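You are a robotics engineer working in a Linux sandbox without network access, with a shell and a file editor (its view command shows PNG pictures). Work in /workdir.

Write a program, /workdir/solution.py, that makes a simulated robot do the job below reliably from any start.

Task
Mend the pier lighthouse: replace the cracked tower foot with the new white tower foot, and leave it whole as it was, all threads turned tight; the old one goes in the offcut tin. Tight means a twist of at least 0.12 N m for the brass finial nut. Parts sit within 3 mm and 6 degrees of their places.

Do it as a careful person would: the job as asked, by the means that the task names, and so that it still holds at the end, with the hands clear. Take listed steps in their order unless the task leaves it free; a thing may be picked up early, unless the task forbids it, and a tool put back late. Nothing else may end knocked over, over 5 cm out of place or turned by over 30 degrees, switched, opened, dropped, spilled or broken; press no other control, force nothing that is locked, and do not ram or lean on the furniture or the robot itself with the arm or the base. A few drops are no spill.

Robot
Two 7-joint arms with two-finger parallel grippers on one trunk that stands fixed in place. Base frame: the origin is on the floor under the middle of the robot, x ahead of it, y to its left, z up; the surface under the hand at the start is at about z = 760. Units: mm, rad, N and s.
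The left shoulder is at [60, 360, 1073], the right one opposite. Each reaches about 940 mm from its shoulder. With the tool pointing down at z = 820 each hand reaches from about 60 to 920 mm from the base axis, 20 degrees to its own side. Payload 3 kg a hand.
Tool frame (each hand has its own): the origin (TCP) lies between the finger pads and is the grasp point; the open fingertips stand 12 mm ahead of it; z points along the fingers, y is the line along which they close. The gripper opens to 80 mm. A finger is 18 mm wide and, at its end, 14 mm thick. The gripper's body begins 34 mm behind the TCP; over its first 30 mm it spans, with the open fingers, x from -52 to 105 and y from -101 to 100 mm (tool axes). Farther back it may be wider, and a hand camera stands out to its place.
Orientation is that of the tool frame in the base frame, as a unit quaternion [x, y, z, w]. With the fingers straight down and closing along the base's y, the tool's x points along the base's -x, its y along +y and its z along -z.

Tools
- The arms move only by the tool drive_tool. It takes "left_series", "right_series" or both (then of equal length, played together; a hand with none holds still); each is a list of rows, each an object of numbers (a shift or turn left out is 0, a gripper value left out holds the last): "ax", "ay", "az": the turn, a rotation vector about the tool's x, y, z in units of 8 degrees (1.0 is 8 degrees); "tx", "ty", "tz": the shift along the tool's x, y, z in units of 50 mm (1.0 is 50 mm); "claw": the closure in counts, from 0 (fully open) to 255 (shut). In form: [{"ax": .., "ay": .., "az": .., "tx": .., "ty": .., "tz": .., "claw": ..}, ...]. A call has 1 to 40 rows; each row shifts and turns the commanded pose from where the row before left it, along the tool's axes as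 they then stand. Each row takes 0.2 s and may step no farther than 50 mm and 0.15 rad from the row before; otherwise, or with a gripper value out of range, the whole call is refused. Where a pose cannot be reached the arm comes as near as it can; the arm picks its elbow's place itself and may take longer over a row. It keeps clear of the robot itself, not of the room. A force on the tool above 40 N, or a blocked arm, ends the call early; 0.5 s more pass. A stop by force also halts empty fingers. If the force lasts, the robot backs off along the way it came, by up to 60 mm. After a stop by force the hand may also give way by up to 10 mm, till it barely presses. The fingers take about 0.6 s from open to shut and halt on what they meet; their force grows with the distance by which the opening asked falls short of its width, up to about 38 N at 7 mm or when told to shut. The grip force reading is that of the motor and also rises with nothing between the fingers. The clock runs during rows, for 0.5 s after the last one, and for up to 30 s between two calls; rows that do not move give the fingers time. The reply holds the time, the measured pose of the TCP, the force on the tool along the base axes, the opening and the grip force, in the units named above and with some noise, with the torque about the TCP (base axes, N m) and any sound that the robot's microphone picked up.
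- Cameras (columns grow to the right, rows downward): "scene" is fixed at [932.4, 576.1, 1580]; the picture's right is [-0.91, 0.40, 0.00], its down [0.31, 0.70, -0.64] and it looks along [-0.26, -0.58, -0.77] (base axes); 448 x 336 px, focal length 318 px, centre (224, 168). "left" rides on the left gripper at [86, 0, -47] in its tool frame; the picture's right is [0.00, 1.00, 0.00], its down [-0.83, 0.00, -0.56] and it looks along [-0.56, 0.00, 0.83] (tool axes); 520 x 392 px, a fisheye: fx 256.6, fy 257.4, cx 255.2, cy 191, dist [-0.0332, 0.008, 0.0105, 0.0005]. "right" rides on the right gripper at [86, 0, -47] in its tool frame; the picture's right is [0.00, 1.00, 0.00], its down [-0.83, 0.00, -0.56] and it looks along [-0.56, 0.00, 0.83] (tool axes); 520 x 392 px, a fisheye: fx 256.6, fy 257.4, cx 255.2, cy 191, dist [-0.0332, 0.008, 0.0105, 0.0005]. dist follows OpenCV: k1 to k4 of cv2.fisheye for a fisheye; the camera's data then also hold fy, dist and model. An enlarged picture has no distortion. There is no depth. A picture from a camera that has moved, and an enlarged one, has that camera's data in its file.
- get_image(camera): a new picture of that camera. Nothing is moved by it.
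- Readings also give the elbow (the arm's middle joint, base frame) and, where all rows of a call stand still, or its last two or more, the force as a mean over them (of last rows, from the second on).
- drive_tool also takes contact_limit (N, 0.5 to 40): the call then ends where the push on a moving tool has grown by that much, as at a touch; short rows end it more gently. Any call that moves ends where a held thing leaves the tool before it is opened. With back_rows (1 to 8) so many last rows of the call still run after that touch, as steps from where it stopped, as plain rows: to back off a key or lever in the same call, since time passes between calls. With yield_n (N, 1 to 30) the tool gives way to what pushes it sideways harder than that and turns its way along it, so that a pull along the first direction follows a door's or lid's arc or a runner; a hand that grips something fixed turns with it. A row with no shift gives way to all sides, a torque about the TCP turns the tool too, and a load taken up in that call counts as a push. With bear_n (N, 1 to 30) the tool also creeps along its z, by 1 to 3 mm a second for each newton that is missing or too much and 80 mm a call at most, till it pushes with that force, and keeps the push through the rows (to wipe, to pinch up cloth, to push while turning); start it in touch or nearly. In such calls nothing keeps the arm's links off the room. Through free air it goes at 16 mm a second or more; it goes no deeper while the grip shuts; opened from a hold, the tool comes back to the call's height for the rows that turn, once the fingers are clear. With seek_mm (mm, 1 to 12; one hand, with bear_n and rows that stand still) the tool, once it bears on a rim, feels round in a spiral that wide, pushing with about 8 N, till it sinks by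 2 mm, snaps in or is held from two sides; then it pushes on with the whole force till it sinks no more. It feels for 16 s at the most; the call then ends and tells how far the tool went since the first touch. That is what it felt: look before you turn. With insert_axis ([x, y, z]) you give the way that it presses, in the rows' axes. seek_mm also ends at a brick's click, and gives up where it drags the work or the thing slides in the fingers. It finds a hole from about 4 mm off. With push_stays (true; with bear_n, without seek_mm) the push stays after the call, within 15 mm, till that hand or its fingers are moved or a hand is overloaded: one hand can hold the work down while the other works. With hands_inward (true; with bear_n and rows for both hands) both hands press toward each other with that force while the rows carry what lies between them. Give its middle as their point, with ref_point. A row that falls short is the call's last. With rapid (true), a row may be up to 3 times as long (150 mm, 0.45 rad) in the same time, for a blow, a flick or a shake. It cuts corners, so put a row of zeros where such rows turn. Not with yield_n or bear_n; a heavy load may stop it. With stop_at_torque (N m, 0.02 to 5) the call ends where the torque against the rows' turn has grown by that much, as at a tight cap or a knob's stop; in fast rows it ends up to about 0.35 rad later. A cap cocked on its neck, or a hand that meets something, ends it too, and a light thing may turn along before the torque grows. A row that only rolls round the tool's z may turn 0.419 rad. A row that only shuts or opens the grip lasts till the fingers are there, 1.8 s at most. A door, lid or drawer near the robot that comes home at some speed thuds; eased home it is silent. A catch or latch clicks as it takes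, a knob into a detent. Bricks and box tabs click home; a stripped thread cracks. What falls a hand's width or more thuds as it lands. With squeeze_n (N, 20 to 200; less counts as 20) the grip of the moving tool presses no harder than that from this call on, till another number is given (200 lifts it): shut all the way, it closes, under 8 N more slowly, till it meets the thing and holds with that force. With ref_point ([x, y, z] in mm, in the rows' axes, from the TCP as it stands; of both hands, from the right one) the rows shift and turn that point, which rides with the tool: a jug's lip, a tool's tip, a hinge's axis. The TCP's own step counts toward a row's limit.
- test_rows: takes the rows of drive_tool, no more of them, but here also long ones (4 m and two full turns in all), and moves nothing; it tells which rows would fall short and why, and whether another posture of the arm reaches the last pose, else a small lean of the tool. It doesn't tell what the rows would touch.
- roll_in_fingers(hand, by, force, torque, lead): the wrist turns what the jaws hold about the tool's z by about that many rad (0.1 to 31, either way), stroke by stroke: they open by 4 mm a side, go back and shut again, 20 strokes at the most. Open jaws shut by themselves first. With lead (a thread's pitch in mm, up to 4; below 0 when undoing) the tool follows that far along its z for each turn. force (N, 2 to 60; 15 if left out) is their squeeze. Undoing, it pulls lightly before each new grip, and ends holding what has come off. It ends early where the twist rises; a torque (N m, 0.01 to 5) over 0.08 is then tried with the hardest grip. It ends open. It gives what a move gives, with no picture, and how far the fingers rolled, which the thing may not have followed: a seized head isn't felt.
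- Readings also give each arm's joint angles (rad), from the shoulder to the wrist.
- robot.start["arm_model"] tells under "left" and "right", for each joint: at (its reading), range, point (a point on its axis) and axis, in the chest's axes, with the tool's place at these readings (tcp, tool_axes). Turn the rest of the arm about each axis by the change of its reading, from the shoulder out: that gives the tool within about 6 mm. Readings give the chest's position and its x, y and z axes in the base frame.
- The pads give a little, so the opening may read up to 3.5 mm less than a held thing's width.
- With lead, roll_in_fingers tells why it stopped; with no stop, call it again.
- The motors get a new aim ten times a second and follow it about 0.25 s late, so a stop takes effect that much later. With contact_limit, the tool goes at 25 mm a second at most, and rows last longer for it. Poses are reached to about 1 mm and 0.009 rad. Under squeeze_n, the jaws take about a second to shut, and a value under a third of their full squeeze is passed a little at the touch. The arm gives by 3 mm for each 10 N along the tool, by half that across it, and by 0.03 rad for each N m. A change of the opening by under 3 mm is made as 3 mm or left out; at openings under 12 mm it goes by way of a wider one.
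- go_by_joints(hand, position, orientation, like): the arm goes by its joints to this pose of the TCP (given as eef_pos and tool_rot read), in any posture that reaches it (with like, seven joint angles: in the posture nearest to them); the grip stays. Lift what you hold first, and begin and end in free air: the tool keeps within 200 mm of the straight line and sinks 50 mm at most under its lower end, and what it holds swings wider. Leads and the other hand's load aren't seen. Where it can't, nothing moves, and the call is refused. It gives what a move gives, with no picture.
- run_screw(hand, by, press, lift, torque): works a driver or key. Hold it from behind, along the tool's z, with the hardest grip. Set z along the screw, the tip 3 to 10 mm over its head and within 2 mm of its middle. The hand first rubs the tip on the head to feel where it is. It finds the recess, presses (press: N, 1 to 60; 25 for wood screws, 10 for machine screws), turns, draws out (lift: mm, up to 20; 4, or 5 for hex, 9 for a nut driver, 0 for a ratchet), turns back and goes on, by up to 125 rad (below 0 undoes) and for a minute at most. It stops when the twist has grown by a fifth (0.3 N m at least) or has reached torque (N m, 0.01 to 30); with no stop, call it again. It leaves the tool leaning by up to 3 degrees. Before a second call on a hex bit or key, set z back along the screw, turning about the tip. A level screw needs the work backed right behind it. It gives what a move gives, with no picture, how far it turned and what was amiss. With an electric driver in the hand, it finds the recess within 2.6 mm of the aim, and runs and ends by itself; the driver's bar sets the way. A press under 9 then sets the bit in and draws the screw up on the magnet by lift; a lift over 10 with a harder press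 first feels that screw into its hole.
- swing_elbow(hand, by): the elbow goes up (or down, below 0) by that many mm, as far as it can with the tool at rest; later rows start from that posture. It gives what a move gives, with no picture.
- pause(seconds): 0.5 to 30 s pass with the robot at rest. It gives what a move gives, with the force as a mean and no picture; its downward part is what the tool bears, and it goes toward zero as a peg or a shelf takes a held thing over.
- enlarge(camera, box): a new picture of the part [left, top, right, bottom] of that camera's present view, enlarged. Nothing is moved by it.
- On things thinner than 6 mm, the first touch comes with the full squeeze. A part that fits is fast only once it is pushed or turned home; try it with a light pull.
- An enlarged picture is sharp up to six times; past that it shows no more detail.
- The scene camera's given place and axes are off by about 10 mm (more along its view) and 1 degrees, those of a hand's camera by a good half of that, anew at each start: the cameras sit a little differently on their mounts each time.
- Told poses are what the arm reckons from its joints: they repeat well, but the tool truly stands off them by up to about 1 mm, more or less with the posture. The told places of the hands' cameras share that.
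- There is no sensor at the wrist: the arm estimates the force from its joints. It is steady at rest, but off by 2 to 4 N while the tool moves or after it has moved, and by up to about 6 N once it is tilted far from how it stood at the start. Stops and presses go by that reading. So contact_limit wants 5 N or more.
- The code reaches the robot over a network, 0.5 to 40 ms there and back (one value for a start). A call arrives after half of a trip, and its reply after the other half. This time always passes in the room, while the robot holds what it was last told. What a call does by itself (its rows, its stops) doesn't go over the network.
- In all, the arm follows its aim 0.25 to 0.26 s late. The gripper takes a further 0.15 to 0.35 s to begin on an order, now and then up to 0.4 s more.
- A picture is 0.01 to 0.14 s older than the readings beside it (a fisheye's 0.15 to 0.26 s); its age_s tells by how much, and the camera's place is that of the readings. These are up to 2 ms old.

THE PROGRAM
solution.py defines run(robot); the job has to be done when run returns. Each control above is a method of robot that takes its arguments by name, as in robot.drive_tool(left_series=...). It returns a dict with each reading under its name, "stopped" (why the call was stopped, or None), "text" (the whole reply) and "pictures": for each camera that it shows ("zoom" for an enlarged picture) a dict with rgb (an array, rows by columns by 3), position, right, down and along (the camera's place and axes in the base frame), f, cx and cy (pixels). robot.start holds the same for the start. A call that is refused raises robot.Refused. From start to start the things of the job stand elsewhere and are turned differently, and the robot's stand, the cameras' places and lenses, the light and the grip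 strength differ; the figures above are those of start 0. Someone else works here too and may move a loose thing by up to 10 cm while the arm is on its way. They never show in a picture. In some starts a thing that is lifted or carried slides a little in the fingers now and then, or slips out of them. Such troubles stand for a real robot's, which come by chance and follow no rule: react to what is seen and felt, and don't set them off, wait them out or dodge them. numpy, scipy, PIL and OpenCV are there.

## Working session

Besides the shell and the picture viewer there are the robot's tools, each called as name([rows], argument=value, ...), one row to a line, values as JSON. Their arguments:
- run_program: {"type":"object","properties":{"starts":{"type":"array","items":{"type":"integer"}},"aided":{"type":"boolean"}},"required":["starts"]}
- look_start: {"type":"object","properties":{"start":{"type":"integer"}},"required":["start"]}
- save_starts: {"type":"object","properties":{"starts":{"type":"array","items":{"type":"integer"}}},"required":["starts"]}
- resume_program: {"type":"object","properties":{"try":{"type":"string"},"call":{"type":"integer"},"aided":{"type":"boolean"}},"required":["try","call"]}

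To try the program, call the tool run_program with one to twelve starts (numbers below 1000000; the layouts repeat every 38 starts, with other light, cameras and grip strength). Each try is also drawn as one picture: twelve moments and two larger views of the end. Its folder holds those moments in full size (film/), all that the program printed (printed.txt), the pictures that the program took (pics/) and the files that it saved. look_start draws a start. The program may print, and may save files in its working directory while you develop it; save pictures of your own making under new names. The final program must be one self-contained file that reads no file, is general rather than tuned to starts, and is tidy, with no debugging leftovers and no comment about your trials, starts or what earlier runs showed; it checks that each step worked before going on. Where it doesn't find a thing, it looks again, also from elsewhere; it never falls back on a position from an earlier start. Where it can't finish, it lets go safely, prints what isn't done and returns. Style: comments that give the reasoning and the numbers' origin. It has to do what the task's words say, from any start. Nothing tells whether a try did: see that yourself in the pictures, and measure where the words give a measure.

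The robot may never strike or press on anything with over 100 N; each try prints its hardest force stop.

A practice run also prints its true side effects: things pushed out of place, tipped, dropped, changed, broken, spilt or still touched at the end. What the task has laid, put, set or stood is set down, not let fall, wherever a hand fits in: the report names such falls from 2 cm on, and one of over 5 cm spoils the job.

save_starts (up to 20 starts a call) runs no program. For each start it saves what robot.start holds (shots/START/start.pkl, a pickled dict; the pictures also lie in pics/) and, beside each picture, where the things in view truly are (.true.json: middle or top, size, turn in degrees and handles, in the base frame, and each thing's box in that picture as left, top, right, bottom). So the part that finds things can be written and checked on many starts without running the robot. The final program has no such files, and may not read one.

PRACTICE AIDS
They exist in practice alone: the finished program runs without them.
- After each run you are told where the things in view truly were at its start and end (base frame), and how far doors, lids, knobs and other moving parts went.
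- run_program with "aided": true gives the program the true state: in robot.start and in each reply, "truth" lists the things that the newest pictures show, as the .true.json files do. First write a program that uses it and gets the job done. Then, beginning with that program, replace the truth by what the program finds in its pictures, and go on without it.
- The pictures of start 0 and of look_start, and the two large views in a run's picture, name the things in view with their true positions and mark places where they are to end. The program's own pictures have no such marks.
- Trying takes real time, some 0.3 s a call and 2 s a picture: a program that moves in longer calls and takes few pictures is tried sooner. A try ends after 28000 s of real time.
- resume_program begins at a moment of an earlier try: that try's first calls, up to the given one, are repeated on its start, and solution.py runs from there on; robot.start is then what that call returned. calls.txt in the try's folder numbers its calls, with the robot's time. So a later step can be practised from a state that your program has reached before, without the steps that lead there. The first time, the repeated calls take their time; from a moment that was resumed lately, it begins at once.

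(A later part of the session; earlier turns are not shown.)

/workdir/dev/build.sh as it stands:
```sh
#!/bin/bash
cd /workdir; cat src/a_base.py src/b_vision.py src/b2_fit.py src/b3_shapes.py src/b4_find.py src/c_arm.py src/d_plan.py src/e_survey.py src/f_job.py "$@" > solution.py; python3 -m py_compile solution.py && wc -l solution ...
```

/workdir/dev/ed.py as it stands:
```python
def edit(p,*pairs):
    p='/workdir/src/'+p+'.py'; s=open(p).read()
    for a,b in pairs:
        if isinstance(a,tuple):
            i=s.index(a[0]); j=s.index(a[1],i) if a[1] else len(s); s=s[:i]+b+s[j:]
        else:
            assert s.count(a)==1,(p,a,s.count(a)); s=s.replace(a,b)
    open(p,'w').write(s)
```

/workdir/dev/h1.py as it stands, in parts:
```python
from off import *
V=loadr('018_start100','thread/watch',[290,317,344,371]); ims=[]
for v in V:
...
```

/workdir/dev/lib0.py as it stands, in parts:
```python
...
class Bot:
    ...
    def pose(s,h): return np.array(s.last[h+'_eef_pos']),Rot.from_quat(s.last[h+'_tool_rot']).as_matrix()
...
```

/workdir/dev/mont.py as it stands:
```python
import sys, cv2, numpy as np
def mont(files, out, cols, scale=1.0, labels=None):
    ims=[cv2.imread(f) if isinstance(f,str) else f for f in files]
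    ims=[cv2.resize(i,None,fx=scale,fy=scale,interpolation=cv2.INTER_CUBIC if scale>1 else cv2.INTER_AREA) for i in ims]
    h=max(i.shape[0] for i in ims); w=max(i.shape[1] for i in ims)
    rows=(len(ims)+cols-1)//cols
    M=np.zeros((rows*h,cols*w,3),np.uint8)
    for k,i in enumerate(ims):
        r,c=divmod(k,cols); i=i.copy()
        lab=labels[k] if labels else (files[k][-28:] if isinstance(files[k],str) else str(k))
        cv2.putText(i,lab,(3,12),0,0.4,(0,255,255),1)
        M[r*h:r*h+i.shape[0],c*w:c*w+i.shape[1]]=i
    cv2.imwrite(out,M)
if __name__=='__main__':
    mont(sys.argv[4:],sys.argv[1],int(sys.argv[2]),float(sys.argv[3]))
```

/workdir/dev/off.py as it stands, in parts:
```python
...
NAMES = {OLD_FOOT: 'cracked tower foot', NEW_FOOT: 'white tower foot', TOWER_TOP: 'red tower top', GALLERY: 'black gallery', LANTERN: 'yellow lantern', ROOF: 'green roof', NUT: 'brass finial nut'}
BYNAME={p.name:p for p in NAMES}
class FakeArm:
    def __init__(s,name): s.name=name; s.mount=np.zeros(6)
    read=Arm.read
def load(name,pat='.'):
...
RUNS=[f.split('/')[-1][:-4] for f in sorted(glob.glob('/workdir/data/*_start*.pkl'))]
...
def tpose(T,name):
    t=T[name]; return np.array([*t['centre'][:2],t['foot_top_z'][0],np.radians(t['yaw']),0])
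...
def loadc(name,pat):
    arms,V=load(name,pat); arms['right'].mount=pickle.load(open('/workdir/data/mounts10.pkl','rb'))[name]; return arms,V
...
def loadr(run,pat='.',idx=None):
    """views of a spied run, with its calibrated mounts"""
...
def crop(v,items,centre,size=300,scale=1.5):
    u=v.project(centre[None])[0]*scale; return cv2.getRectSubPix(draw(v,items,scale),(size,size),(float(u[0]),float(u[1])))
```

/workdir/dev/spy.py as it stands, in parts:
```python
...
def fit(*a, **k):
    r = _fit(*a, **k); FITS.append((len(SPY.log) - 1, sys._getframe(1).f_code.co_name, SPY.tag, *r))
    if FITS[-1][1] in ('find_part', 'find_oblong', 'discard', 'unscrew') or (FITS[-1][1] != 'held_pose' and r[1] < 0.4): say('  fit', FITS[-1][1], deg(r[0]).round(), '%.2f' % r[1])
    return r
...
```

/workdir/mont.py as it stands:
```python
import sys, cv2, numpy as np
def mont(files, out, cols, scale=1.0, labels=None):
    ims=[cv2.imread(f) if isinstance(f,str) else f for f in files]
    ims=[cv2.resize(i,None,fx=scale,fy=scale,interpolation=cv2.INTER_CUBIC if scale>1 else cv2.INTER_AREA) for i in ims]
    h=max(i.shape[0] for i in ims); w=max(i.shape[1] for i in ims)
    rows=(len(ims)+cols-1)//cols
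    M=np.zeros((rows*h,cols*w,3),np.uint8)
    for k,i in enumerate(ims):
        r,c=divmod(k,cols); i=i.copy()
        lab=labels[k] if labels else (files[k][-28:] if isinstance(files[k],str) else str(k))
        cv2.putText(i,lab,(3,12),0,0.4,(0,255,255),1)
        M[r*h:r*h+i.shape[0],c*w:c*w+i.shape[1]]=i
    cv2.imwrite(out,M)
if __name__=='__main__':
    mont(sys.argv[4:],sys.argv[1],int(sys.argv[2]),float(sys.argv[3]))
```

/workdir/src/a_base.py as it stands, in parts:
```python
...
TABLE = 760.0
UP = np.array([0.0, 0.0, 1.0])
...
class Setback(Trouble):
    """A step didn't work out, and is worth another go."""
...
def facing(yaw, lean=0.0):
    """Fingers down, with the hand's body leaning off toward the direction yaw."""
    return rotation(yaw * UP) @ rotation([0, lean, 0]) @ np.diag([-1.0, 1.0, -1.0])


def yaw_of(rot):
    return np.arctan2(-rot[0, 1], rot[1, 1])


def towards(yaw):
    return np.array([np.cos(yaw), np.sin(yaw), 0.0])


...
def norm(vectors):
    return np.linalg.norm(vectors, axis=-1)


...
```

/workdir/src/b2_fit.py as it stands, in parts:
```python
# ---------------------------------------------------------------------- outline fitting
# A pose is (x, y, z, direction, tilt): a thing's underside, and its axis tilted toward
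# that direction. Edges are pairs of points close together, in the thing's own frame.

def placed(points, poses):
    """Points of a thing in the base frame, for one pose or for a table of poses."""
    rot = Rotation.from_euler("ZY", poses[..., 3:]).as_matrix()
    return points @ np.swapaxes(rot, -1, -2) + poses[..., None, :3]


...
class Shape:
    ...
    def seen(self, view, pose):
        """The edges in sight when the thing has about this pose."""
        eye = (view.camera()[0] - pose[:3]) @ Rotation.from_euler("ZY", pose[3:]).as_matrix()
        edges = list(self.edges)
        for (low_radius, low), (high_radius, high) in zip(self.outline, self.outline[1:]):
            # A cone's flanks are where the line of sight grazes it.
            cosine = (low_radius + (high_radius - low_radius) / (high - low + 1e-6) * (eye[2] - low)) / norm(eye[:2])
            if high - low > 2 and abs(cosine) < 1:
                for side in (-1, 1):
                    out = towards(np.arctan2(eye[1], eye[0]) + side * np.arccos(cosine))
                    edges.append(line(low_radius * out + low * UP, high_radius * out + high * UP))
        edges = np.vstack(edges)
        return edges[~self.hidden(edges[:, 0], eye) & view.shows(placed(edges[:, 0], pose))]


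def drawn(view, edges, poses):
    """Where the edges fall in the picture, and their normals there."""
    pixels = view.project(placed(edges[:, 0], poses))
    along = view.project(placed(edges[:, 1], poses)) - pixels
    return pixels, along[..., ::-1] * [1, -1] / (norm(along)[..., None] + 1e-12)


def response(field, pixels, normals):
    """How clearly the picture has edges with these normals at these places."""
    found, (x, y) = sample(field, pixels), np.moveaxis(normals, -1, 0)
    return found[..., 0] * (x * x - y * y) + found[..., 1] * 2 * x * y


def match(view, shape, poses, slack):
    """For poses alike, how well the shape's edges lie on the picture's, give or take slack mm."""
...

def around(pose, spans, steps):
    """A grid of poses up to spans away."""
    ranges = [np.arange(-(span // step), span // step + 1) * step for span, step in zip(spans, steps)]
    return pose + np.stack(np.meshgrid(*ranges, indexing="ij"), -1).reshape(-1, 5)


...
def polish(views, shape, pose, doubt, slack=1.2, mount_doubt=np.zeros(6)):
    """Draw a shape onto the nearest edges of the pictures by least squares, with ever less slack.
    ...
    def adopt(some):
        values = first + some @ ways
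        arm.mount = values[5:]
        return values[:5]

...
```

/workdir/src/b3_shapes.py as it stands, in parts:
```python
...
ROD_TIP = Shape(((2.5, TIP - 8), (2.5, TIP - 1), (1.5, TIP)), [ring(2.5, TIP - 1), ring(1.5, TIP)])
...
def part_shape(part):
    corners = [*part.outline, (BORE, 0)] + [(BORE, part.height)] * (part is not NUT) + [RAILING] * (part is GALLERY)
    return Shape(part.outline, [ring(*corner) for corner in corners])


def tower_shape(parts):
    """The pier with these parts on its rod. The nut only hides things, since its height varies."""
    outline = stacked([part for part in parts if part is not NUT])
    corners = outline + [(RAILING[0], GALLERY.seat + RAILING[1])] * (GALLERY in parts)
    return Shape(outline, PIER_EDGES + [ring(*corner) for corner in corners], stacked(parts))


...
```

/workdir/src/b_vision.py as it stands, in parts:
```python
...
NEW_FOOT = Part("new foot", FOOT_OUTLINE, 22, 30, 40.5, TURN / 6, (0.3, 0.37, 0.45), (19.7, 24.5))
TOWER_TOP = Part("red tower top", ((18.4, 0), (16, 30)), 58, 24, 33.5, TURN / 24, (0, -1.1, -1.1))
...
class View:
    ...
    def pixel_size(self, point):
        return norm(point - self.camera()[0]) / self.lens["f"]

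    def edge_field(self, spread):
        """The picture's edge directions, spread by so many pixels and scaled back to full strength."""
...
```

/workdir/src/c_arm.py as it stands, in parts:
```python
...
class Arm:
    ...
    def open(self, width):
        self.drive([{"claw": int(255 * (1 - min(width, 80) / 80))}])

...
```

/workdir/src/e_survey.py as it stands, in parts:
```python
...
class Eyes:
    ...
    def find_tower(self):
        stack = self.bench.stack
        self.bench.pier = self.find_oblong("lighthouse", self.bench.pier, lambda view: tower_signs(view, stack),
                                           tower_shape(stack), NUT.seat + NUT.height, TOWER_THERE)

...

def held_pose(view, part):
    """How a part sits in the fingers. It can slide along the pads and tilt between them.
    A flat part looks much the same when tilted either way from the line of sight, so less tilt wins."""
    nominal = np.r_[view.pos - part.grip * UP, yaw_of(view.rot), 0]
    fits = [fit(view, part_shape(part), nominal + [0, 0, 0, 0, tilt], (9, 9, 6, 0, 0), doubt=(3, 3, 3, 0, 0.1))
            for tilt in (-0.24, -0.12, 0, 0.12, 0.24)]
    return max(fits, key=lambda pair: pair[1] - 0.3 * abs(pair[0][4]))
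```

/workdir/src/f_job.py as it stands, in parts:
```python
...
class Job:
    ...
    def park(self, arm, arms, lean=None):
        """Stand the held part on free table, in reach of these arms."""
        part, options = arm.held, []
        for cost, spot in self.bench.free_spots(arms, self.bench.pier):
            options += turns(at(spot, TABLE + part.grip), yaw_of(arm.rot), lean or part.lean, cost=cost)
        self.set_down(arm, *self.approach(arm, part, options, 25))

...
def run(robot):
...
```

```bash
cd /workdir/dev && export OMP_NUM_THREADS=1 OPENBLAS_NUM_THREADS=1 && cat > h2.py <<'E'
from off import *
V=loadr('018_start100','thread/watch',[290,317,344,371,399,623])
for r in RUNS:
    try: _,W=loadc(r,'^held')
    except KeyError: continue
    for v in W: v.part=BYNAME[v.tag[5:]]; v.run=r
    V+=W
def explained(view,shape,pose):
    edges=shape.seen(view,pose); px,n=drawn(view,edges,pose); size=view.pixel_size(pose[:3])
    r=response(view.edge_field(0.3/size),px[None],n[None])[0]
    crowd=np.exp(-(norm(px[:,None]-px)*size/2)**2).sum(1)
    return len(edges), r.sum(), (r/crowd).sum()
for v in V[:6]+V[6::7]:
    part=v.part; nominal = np.r_[v.pos - part.grip * UP, yaw_of(v.rot), 0]; sh=part_shape(part)
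    fits = [fit(v, sh, nominal + [0, 0, 0, 0, tilt], (9, 9, 6, 0, 0), doubt=(3, 3, 3, 0, 0.1)) for tilt in (-0.24, -0.12, 0, 0.12, 0.24)]
    print(v.run[-8:],part.name[:7],v.T[NAMES[part]]['tilt'],' | '.join('%3.0f %.2f %3d %3.0f %3.0f'%(p[4]*57.3,s,*explained(v,sh,p)) for p,s in fits))
E
python3 h2.py
```

```text
start100 new foo 3 -13 0.70 106  74  24 |  -3 0.66 140  92  43 |  -2 0.67 143  96  44 |  -2 0.67 143  96  44 |  -0 0.62 143  88  42
start100 red tow 2 -11 0.84  92  77  31 | -11 0.84  92  77  31 |  -1 0.86 102  88  39 |  -1 0.86 102  88  39 |  -1 0.86 102  88  39
start100 gallery 0  -8 0.73 118  86  32 |  -8 0.73 118  86  32 |  -1 0.74 146 107  39 |  -0 0.73 146 107  40 |  -0 0.73 146 106  40
start100 lantern 0  -1 0.63 102  64  22 |  -8 0.77 100  77  20 |  -0 0.63 102  65  22 |  -0 0.63 102  65  22 |  16 0.37  99  37  19
start100 lantern 0  -1 0.64 102  66  21 |  -8 0.79 102  80  20 |  -1 0.64 102  66  21 |  -1 0.64 102  66  21 |   9 0.25  91  23   9
start100 lantern 0  -1 0.69 100  69  22 |  -7 0.83 102  84  21 |  -1 0.69 102  71  22 |  -1 0.69 102  71  22 |  -0 0.65 102  66  23
4_start6 new foo 0 -15 0.72  96  69  25 |  -0 0.71 147 105  49 |   0 0.87 146 128  57 |   0 0.87 146 128  57 |   0 0.87 146 128  57
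start100 red tow 0 -13 0.74  93  69  27 |  -8 0.66 104  69  28 |   0 0.89 108  96  46 |   0 0.89 108  96  46 |   0 0.89 108  96  46
start103 new foo 0  -8 0.43 137  60  29 |   0 0.85 142 121  58 |   0 0.85 142 121  58 |   0 0.85 142 121  58 |   0 0.85 142 121  58
start104 red tow 0 -15 0.44 114  51  17 |  -0 0.93  93  86  52 |  -0 0.93  93  86  52 |  -0 0.93  93  86  52 |   0 0.92  93  85  52
start105 gallery 1 -11 0.80 125  99  39 | -11 0.79 126  99  39 |  -1 0.76 158 121  46 |  -1 0.76 158 121  46 |  -1 0.76 158 121  47
start106 lantern 0  -1 0.85  95  81  32 |  -1 0.85  95  81  32 |  -1 0.85  95  81  32 |  -1 0.85  95  81  32 |  -1 0.85  95  81  32
start107 roof 1   1 0.80 121  97  29 |   1 0.80 121  97  29 |   1 0.80 121  97  29 |   1 0.80 121  97  29 |   1 0.80 121  97  29
start108 finial  1   5 0.45  37  17   6 |  -1 0.80  89  71  16 |  -1 0.80  89  71  16 |  -1 0.80  88  71  16 |   7 0.21 112  24   4
start114 new foo 0   0 0.80 140 112  53 |   0 0.80 140 112  53 |   0 0.80 140 112  53 |   0 0.80 140 112  53 |   0 0.80 140 112  53
start131 finial  1 -17 0.26  88  23   6 | -10 0.26  82  21   5 |  -6 0.17  80  14   4 |  11 0.31  88  27   4 |  20 0.32  89  28   5
```

```bash
cd /workdir/dev && export OMP_NUM_THREADS=1 OPENBLAS_NUM_THREADS=1 && python3 - <<'E'
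from ed import edit
edit('b2_fit',
('''# A pose is (x, y, z, direction, tilt): a thing's underside, and its axis tilted toward
# that direction. Edges are pairs of points close together, in the thing's own frame.

def placed(points, poses):
    """Points of a thing in the base frame, for one pose or for a table of poses."""
    rot = Rotation.from_euler("ZY", poses[..., 3:]).as_matrix()
    return points @ np.swapaxes(rot, -1, -2) + poses[..., None, :3]
''','''# A pose is (x, y, z, direction, tilt): a thing's underside, and its axis tilted toward that
# direction. A held part has a sixth figure, its tilt to the side. Edges are pairs of points
# close together, in the thing's own frame.

def axes_of(poses):
    return Rotation.from_euler("ZYX"[:poses.shape[-1] - 3], poses[..., 3:]).as_matrix()


def placed(points, poses):
    """Points of a thing in the base frame, for one pose or for a table of poses."""
    return points @ np.swapaxes(axes_of(poses), -1, -2) + poses[..., None, :3]
'''),
('''@ Rotation.from_euler("ZY", pose[3:]).as_matrix()''','@ axes_of(pose)'),
('''        arm.mount = values[5:]
        return values[:5]''','''        arm.mount = values[-6:]
        return values[:-6]'''),
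('''def around(pose''','''def explained(view, shape, pose):
    """How much of the picture's edges a pose accounts for; lines that fall together count once."""
    size, (pixels, normals) = view.pixel_size(pose[:3]), drawn(view, shape.seen(view, pose), pose)
    crowd = np.exp(-(norm(pixels[:, None] - pixels) * size / 2) ** 2).sum(1)
    return (response(view.edge_field(0.3 / size), pixels[None], normals) / crowd).sum()


def around(pose'''))
edit('e_survey',(('def held_pose',None),'''def held_pose(view, part):
    """How a part sits in the fingers, and how well that matches. It can slide along the pads and tilt
    between them. Tilted into the line of sight, all its rings would match the top one, so the fits are
    compared by how much of the picture they account for; in doubt, less tilt wins."""
    shape, nominal = part_shape(part), np.r_[view.pos - part.grip * UP, yaw_of(view.rot), 0]
    poses = [fit(view, shape, nominal + [0, 0, 0, 0, tilt], (9, 9, 6, 0, 0), doubt=(3, 3, 3, 0, 0.1))[0]
             for tilt in (-0.24, -0.12, 0, 0.12, 0.24)]
    poses = [polish([view], shape, np.r_[pose, 0], (3, 3, 3, 0, 0.1, 0.1)) for pose in poses]
    pose = max(poses, key=lambda pose: explained(view, shape, pose) * (1 - norm(pose[4:])))
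    return pose, match(view, shape, pose[None], 0.3)[0]


'''))
E
cat > h2.py <<'E'
from off import *
V=loadr('018_start100','thread/watch',[290,317,344,371,399,623])
for r in RUNS:
    try: _,W=loadc(r,'^held')
    except KeyError: continue
    for v in W: v.part=BYNAME[v.tag[5:]]; v.run=r
    V+=W
ims=[];E=[]
for k,v in enumerate(V):
    part=v.part; p,s=held_pose(v,part); t=v.T[NAMES[part]]['tilt']; e=norm(p[4:])*57.3-t; E.append(e)
    if k<6 or t>=2 or abs(e)>1.3 or s<0.6:
        print(v.run[-8:],part.name[:7],t,p[4:]*57.3,'%.2f'%s,(placed(part.grip * UP, p)[0] - v.pos) @ facing(p[3]))
        ims.append(crop(v,[(part_shape(part),p)],v.pos-8*UP,360,1.2))
print(np.std(E)); mont(ims[:12],'v/a.png',4)
E
time python3 h2.py
```

```text
start100 new foo 3 [-1.76 -2.47] 0.80 [-0.87  0.61  0.28]
start100 red tow 2 [-1.42 -0.31] 0.87 [ 1.55 -0.03  5.02]
start100 gallery 0 [-0.41  0.13] 0.73 [ 0.15 -0.12 -0.15]
start100 lantern 0 [-0.81 -1.  ] 0.62 [-0.02 -0.12 -0.26]
start100 lantern 0 [-1.95 -2.46] 0.61 [-0.59 -0.04  2.93]
start100 lantern 0 [-2.07 -2.38] 0.67 [ 0.55 -0.06  2.72]
4_start6 lantern 0 [-0.65  1.37] 0.78 [ 0.05  0.14 -0.62]
4_start6 finial  0 [-1.8 -0.1] 0.84 [-0.54  0.06  0.33]
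start100 lantern 4 [0.62 0.73] 0.60 [-0.47  0.23  3.45]
start103 roof 3 [3.33 0.34] 0.80 [-0.52  0.01  1.87]
start103 finial  0 [-3.66  0.19] 0.78 [-1.66 -0.02 -1.01]
start104 finial  0 [-3.19 -0.19] 0.79 [-0.43  0.12  1.08]
start106 finial  1 [-2.31 -0.48] 0.71 [-0.33 -0.1  -0.35]
start107 red tow 5 [-4.03 -0.7 ] 0.97 [0.45 0.06 0.07]
start107 finial  0 [-2.04  0.89] 0.77 [-1.39 -0.   -1.21]
start113 finial  0 [-2.75 -1.33] 0.63 [-0.09  0.19 -0.49]
start114 red tow 0 [ 6.75 -0.58] 0.14 [-0.98 -2.33 -6.67]
start131 finial  1 [-10.22  -0.14] 0.26 [ 5.64  6.49 -0.29]
1.6172130782145717
real	0m37.732s
user	0m35.839s
sys	0m1.892s
```

View /workdir/dev/v/a.png

```text
The path /workdir/dev/v/a.png does not exist. Please provide a valid path.
```

View /workdir/v/a.png

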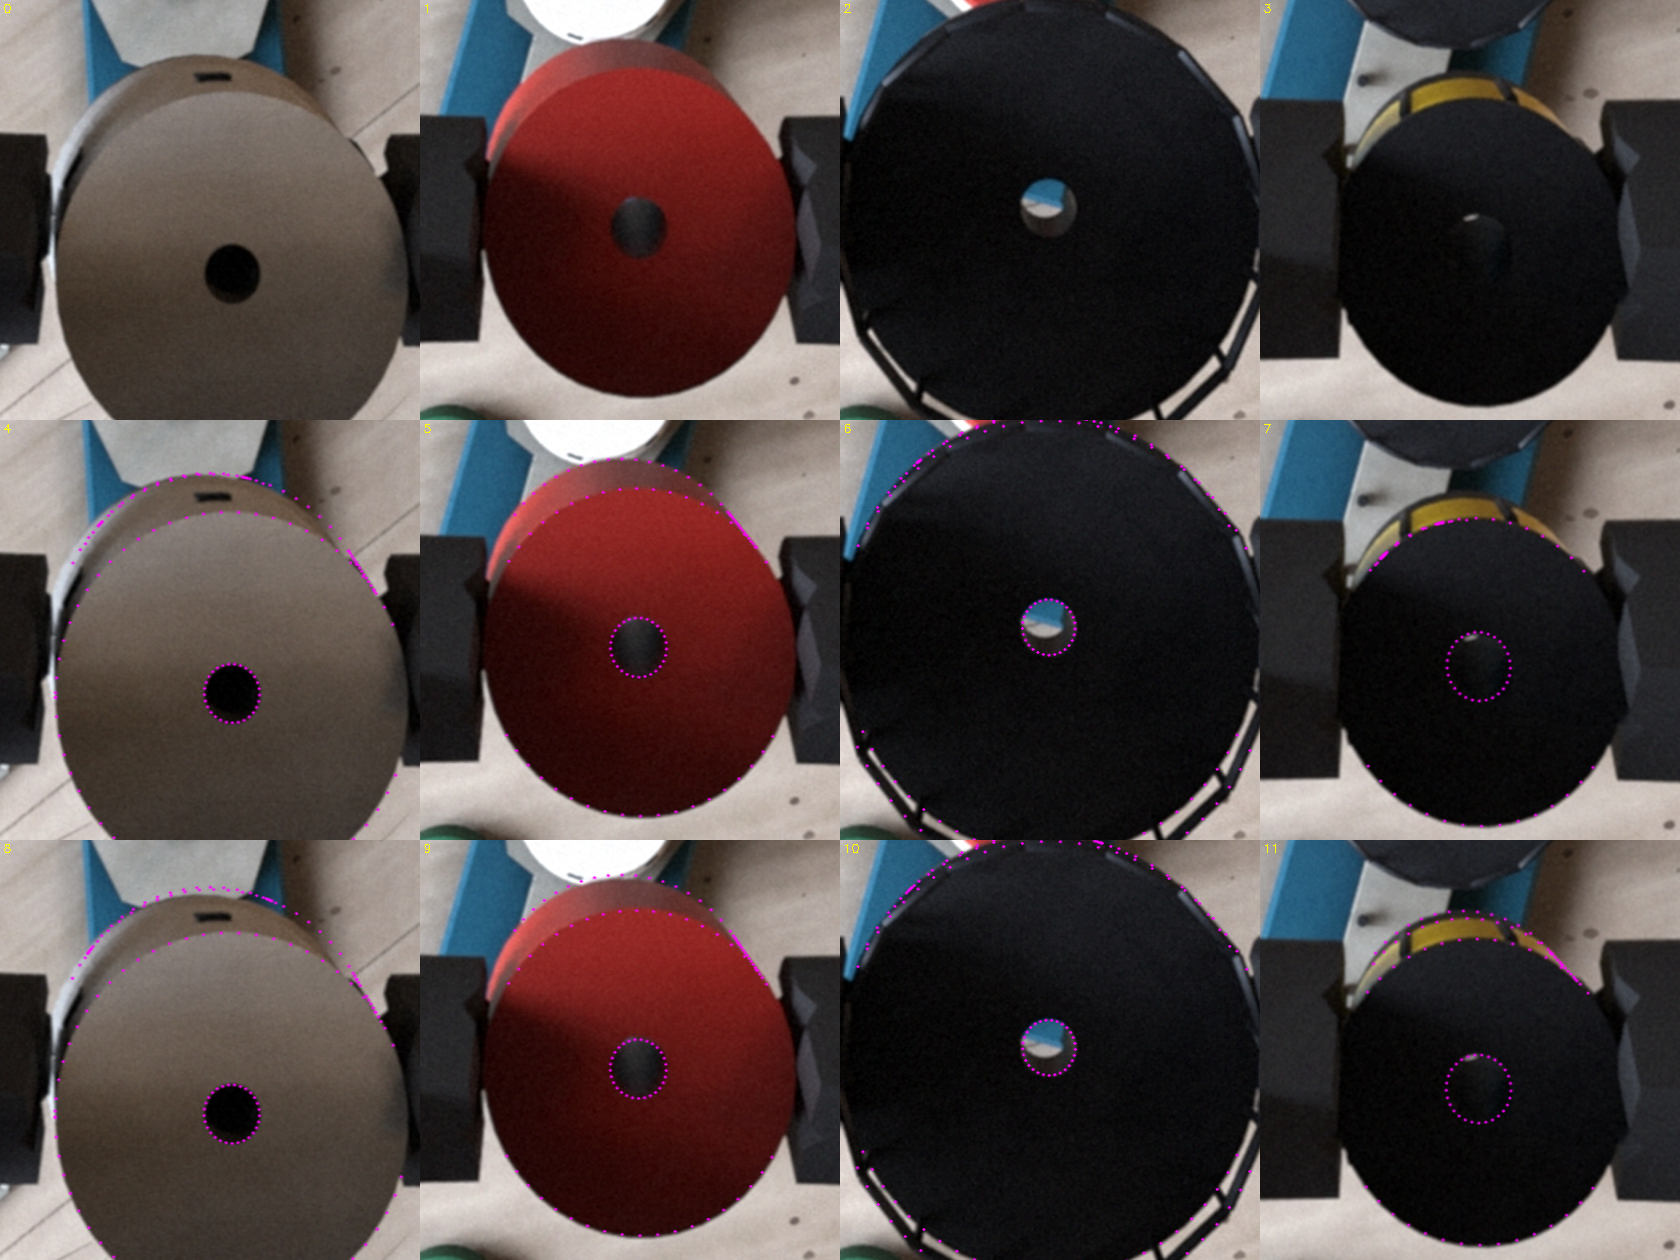

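```bash
cd /workdir/dev && ln -sfn ../v v && export OMP_NUM_THREADS=1 OPENBLAS_NUM_THREADS=1 && sed -i 's/mont(ims\[:12\]/mont([ims[k] for k in (0,3,4,5,8,10,16,17)]/' h2.py && python3 h2.py >/dev/null
```

```text
(no output)
```

View /workdir/v/a.png

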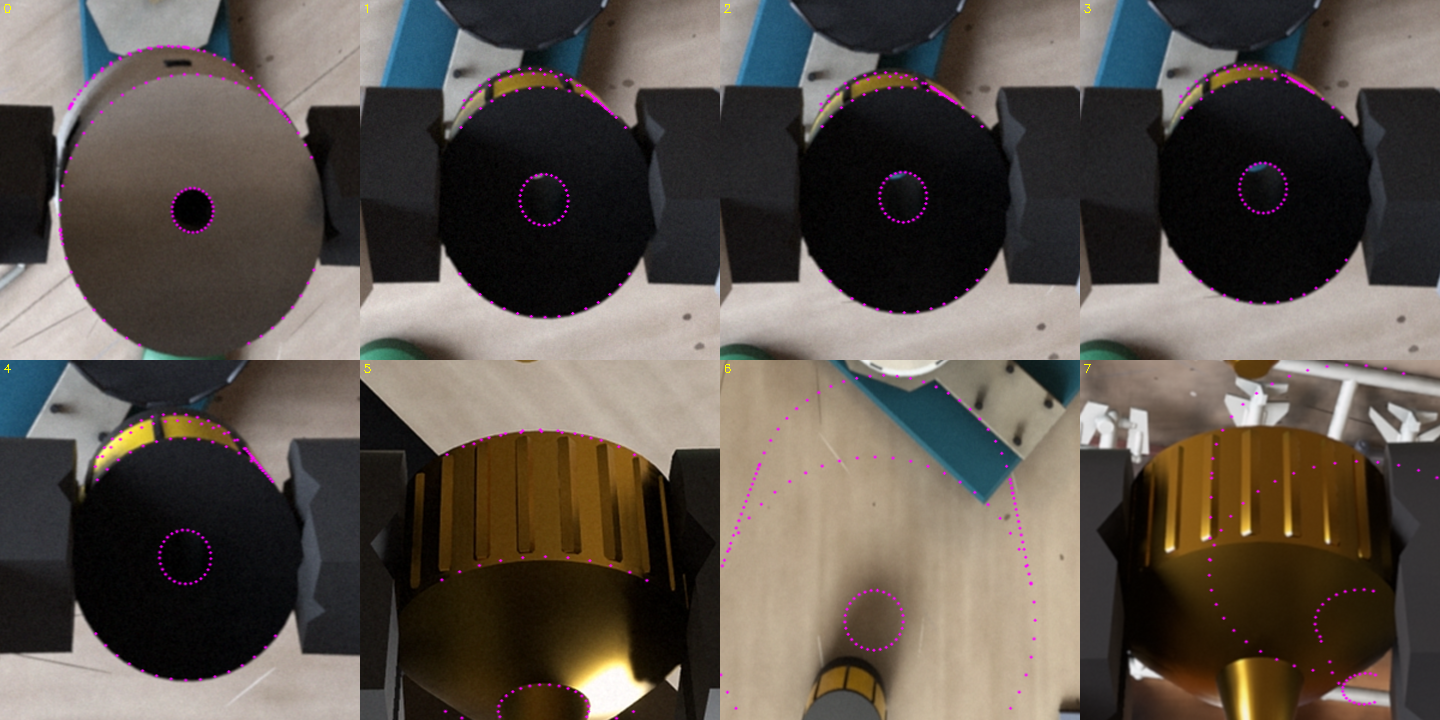

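```bash
cd /workdir/dev && export OMP_NUM_THREADS=1 OPENBLAS_NUM_THREADS=1 && python3 - <<'E'
from ed import edit
edit('e_survey',(('def held_pose',None),'''def held_pose(view, part):
    """How a part sits in the fingers, and how well that matches. It can slide along the pads and tilt
    between them; a tapered one can also tilt toward one of them."""
    shape, yaw, found = part_shape(part), yaw_of(view.rot), []
    undersides = around(-part.grip * UP, (9, 0, 7.5), (1.5, 1.5, 1.5))
    for tilt in np.linspace(-0.24, 0.24, 9):
        poses = np.array([[*place, yaw, tilt, 0] for place in placed(undersides, np.r_[view.pos, yaw, tilt])])
        doubt = (2, 2, 2, 0, 0.05, 0.05 * (part in (NEW_FOOT, TOWER_TOP)))
        found.append(polish([view], shape, poses[match(view, shape, poses, 1).argmax()], doubt))
    # Tilted into the line of sight, all its rings would match the top one. So the fits are
    # compared by how much of the picture they account for; in doubt, less tilt wins.
    pose = max(found, key=lambda pose: explained(view, shape, pose) * (1 - norm(pose[4:])))
    return pose, match(view, shape, pose[None], 0.3)[0]


'''))
edit('b2_fit',('.reshape(-1, 5)','.reshape(-1, len(pose))'))
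E
sed -i 's/mont(\[ims\[k\] for k in (0,3,4,5,8,10,16,17)\]/mont(ims[-8:]/' h2.py; time python3 h2.py
```

```text
start100 new foo 3 [-1.62 -2.27] 0.79 [-0.83  0.63  0.21]
start100 red tow 2 [-1.39 -0.33] 0.87 [ 1.56 -0.04  5.  ]
start100 gallery 0 [0.1 0. ] 0.72 [ 0.08 -0.1  -0.27]
start100 lantern 0 [-0.37  0.  ] 0.63 [ 0.02 -0.15 -0.4 ]
start100 lantern 0 [-1.02  0.  ] 0.64 [-0.54 -0.13  2.73]
start100 lantern 0 [-1.19  0.  ] 0.69 [ 0.58 -0.12  2.59]
4_start6 finial  0 [-1.77  0.  ] 0.84 [-0.54  0.07  0.33]
start100 lantern 4 [2.01 0.  ] 0.60 [-0.35  0.14  2.9 ]
start103 roof 3 [3.34 0.  ] 0.80 [-0.51  0.03  1.83]
start103 finial  0 [-3.62  0.  ] 0.79 [-1.65 -0.03 -1.02]
start104 finial  0 [-3.15  0.  ] 0.79 [-0.41  0.13  1.08]
start106 finial  1 [-2.34  0.  ] 0.72 [-0.34 -0.08 -0.34]
start107 red tow 5 [-4.03 -0.7 ] 0.97 [0.46 0.06 0.07]
start107 finial  0 [-2.05  0.  ] 0.77 [-1.44 -0.05 -1.18]
start113 finial  0 [-2.86  0.  ] 0.62 [-0.05  0.25 -0.5 ]
start114 red tow 0 [ 3.09 -3.59] 0.12 [ 0.56 -1.27 -8.88]
1.0080940961180933
real	0m21.725s
user	0m20.525s
sys	0m1.191s
```

```bash
cd /workdir/dev && export OMP_NUM_THREADS=1 OPENBLAS_NUM_THREADS=1 && python3 - <<'E'
from ed import edit
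edit('b_vision',
('self.pos, self.rot, self.gap = arm.pos, arm.rot, arm.gap','self.pos, self.rot, self.gap, self.held = arm.pos, arm.rot, arm.gap, arm.held'),
('''aren't behind the camera's own fingers or palm."""''','''aren't behind the fingers, the palm or a held part."""'),
('''crossings.max(-2).min(-1).clip(None, 1)
''','''crossings.max(-2).min(-1).clip(None, 1)
            if self.held:
                to_part = (self.held.height / 2 - self.held.grip) * self.rot[2] - eye
                beside = norm(np.cross(way, to_part)) / norm(way) > self.held.radius + 2
                shown &= beside | (norm(way - to_part) < 40)
'''))
E
sed -i 's/s.name=name; s.mount=np.zeros(6)/s.name=name; s.mount=np.zeros(6); s.held=None/' off.py
cat > h3.py <<'E'
from off import *
V=loadr('018_start100','thread/watch',[290,317,344,371])
rng=np.random.default_rng(0)
for k,v in enumerate(V):
    p=tpose(v.T,'model pier'); p[2]=TABLE; sh=tower_shape(NEW[:k]); out=[]
    for h in (None,v.part):
        v.held=h; q,s=fit(v,sh,p,(6,6,0,0.3,0)); out+=[(q-p)[[0,1,3]],round(s,2),len(sh.seen(v,q))]
    f=[fit(v,sh,p+np.r_[rng.uniform(15,90)*towards(rng.uniform(0,7)),0,0],(6,6,0,0.3,0))[1] for _ in range(20)]
    print(v.part.name,*out,'false',np.sort(f)[-3:],held_pose(v,v.part)[1], len(ROD_TIP.seen(v,p)))
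E
python3 h3.py
```

```text
new foot [0.41 0.02 0.  ] 0.4 264 [0.41 0.02 0.  ] 0.4 264 false [0.19 0.23 0.41] 0.7939639290329673 64
red tower top [ 0.18 -0.45  0.  ] 0.5 394 [ 0.18 -0.45  0.  ] 0.5 394 false [0.11 0.11 0.11] 0.8677116525568084 64
gallery [ 0.92 -0.38  0.01] 0.37 448 [ 0.92 -0.38  0.01] 0.37 448 false [0.09 0.1  0.14] 0.7227741322134382 64
lantern [ 0.34  0.14 -0.  ] 0.49 281 [ 0.34  0.14 -0.  ] 0.49 281 false [0.15 0.16 0.31] 0.6335926903873671 64  File "<stdin>", line 11
    '''))
    ^
SyntaxError: unterminated triple-quoted string literal (detected at line 11)
```

```bash
cd /workdir/dev && export OMP_NUM_THREADS=1 OPENBLAS_NUM_THREADS=1 && python3 - <<'E'
from ed import edit
edit('b_vision',
('self.pos, self.rot, self.gap = arm.pos, arm.rot, arm.gap','self.pos, self.rot, self.gap, self.held = arm.pos, arm.rot, arm.gap, arm.held'),
("behind the camera's own fingers or palm.","behind the fingers, the palm or a held part."),
('''crossings.max(-2).min(-1).clip(None, 1)
''','''crossings.max(-2).min(-1).clip(None, 1)
            if self.held:
                to_part = (self.held.height / 2 - self.held.grip) * self.rot[2] - eye
                beside = norm(np.cross(way, to_part)) / norm(way) > self.held.radius + 2
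                shown &= beside | (norm(way - to_part) < 40)
'''))
edit('f_job',('''        self.park(self.arm, [self.arm])
        raise Setback(why)''','''        self.park(self.arm, [self.arm])
        self.eyes.find_tower()
        raise Setback(why)'''))
E
python3 h3.py
```

```text
new foot [0.41 0.02 0.  ] 0.4 264 [0.34 0.08 0.  ] 0.63 160 false [0.23 0.35 0.41] 0.7939639290329673 64
red tower top [ 0.18 -0.45  0.  ] 0.5 394 [ 0.21 -0.43  0.  ] 0.61 322 false [0.14 0.18 0.18] 0.8677116525568084 64
gallery [ 0.92 -0.38  0.01] 0.37 448 [ 0.92 -0.38  0.01] 0.59 269 false [0.22 0.24 0.41] 0.7227741322134382 64
lantern [ 0.34  0.14 -0.  ] 0.49 281 [ 0.34  0.15 -0.  ] 0.56 243 false [0.16 0.19 0.31] 0.6335926903873671 64
```

```bash
cd /workdir && dev/build.sh dev/spy.py && cat > dev/sc.py <<'E'
import pickle,sys,glob,numpy as np,collections
np.set_printoptions(precision=2,suppress=True)
D=collections.defaultdict(list)
for pat in sys.argv[1:]:
  for f in glob.glob('/workdir/runs/%s*/fits.pkl'%pat):
    for i,who,tag,p,s in pickle.load(open(f,'rb')):
        if who!='held_pose': D[who+' '+(tag.split(':')[0].split('/')+[''])[-3 if who=='watch_tower' else -1]].append(s)
for k,v in sorted(D.items()): print(k,len(v),np.sort(v)[:5],np.percentile(v,[10,50]))
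E
python3 dev/sc.py 018
```

```text
1350 solution.py
discard  1 [0.68] [0.68 0.68]
find_oblong  2 [0.5  0.78] [0.53 0.64]
find_part  1 [0.77] [0.77 0.77]
height_on_rod  14 [0.6  0.61 0.61 0.62 0.63] [0.61 0.63]
unscrew  1 [0.51] [0.51 0.51]
watch_part  29 [0.64 0.69 0.7  0.71 0.71] [0.7  0.72]
watch_tower grip_nut 11 [0.52 0.53 0.53 0.53 0.54] [0.53 0.54]
watch_tower lift_off 6 [0.57 0.59 0.62 0.64 0.66] [0.58 0.63]
watch_tower loosen 1 [0.55] [0.55 0.55]
watch_tower put_on 3 [0.58 0.69 0.72] [0.6  0.69]
watch_tower thread 13 [0.37 0.4  0.49 0.49 0.49] [0.42 0.5 ]
```

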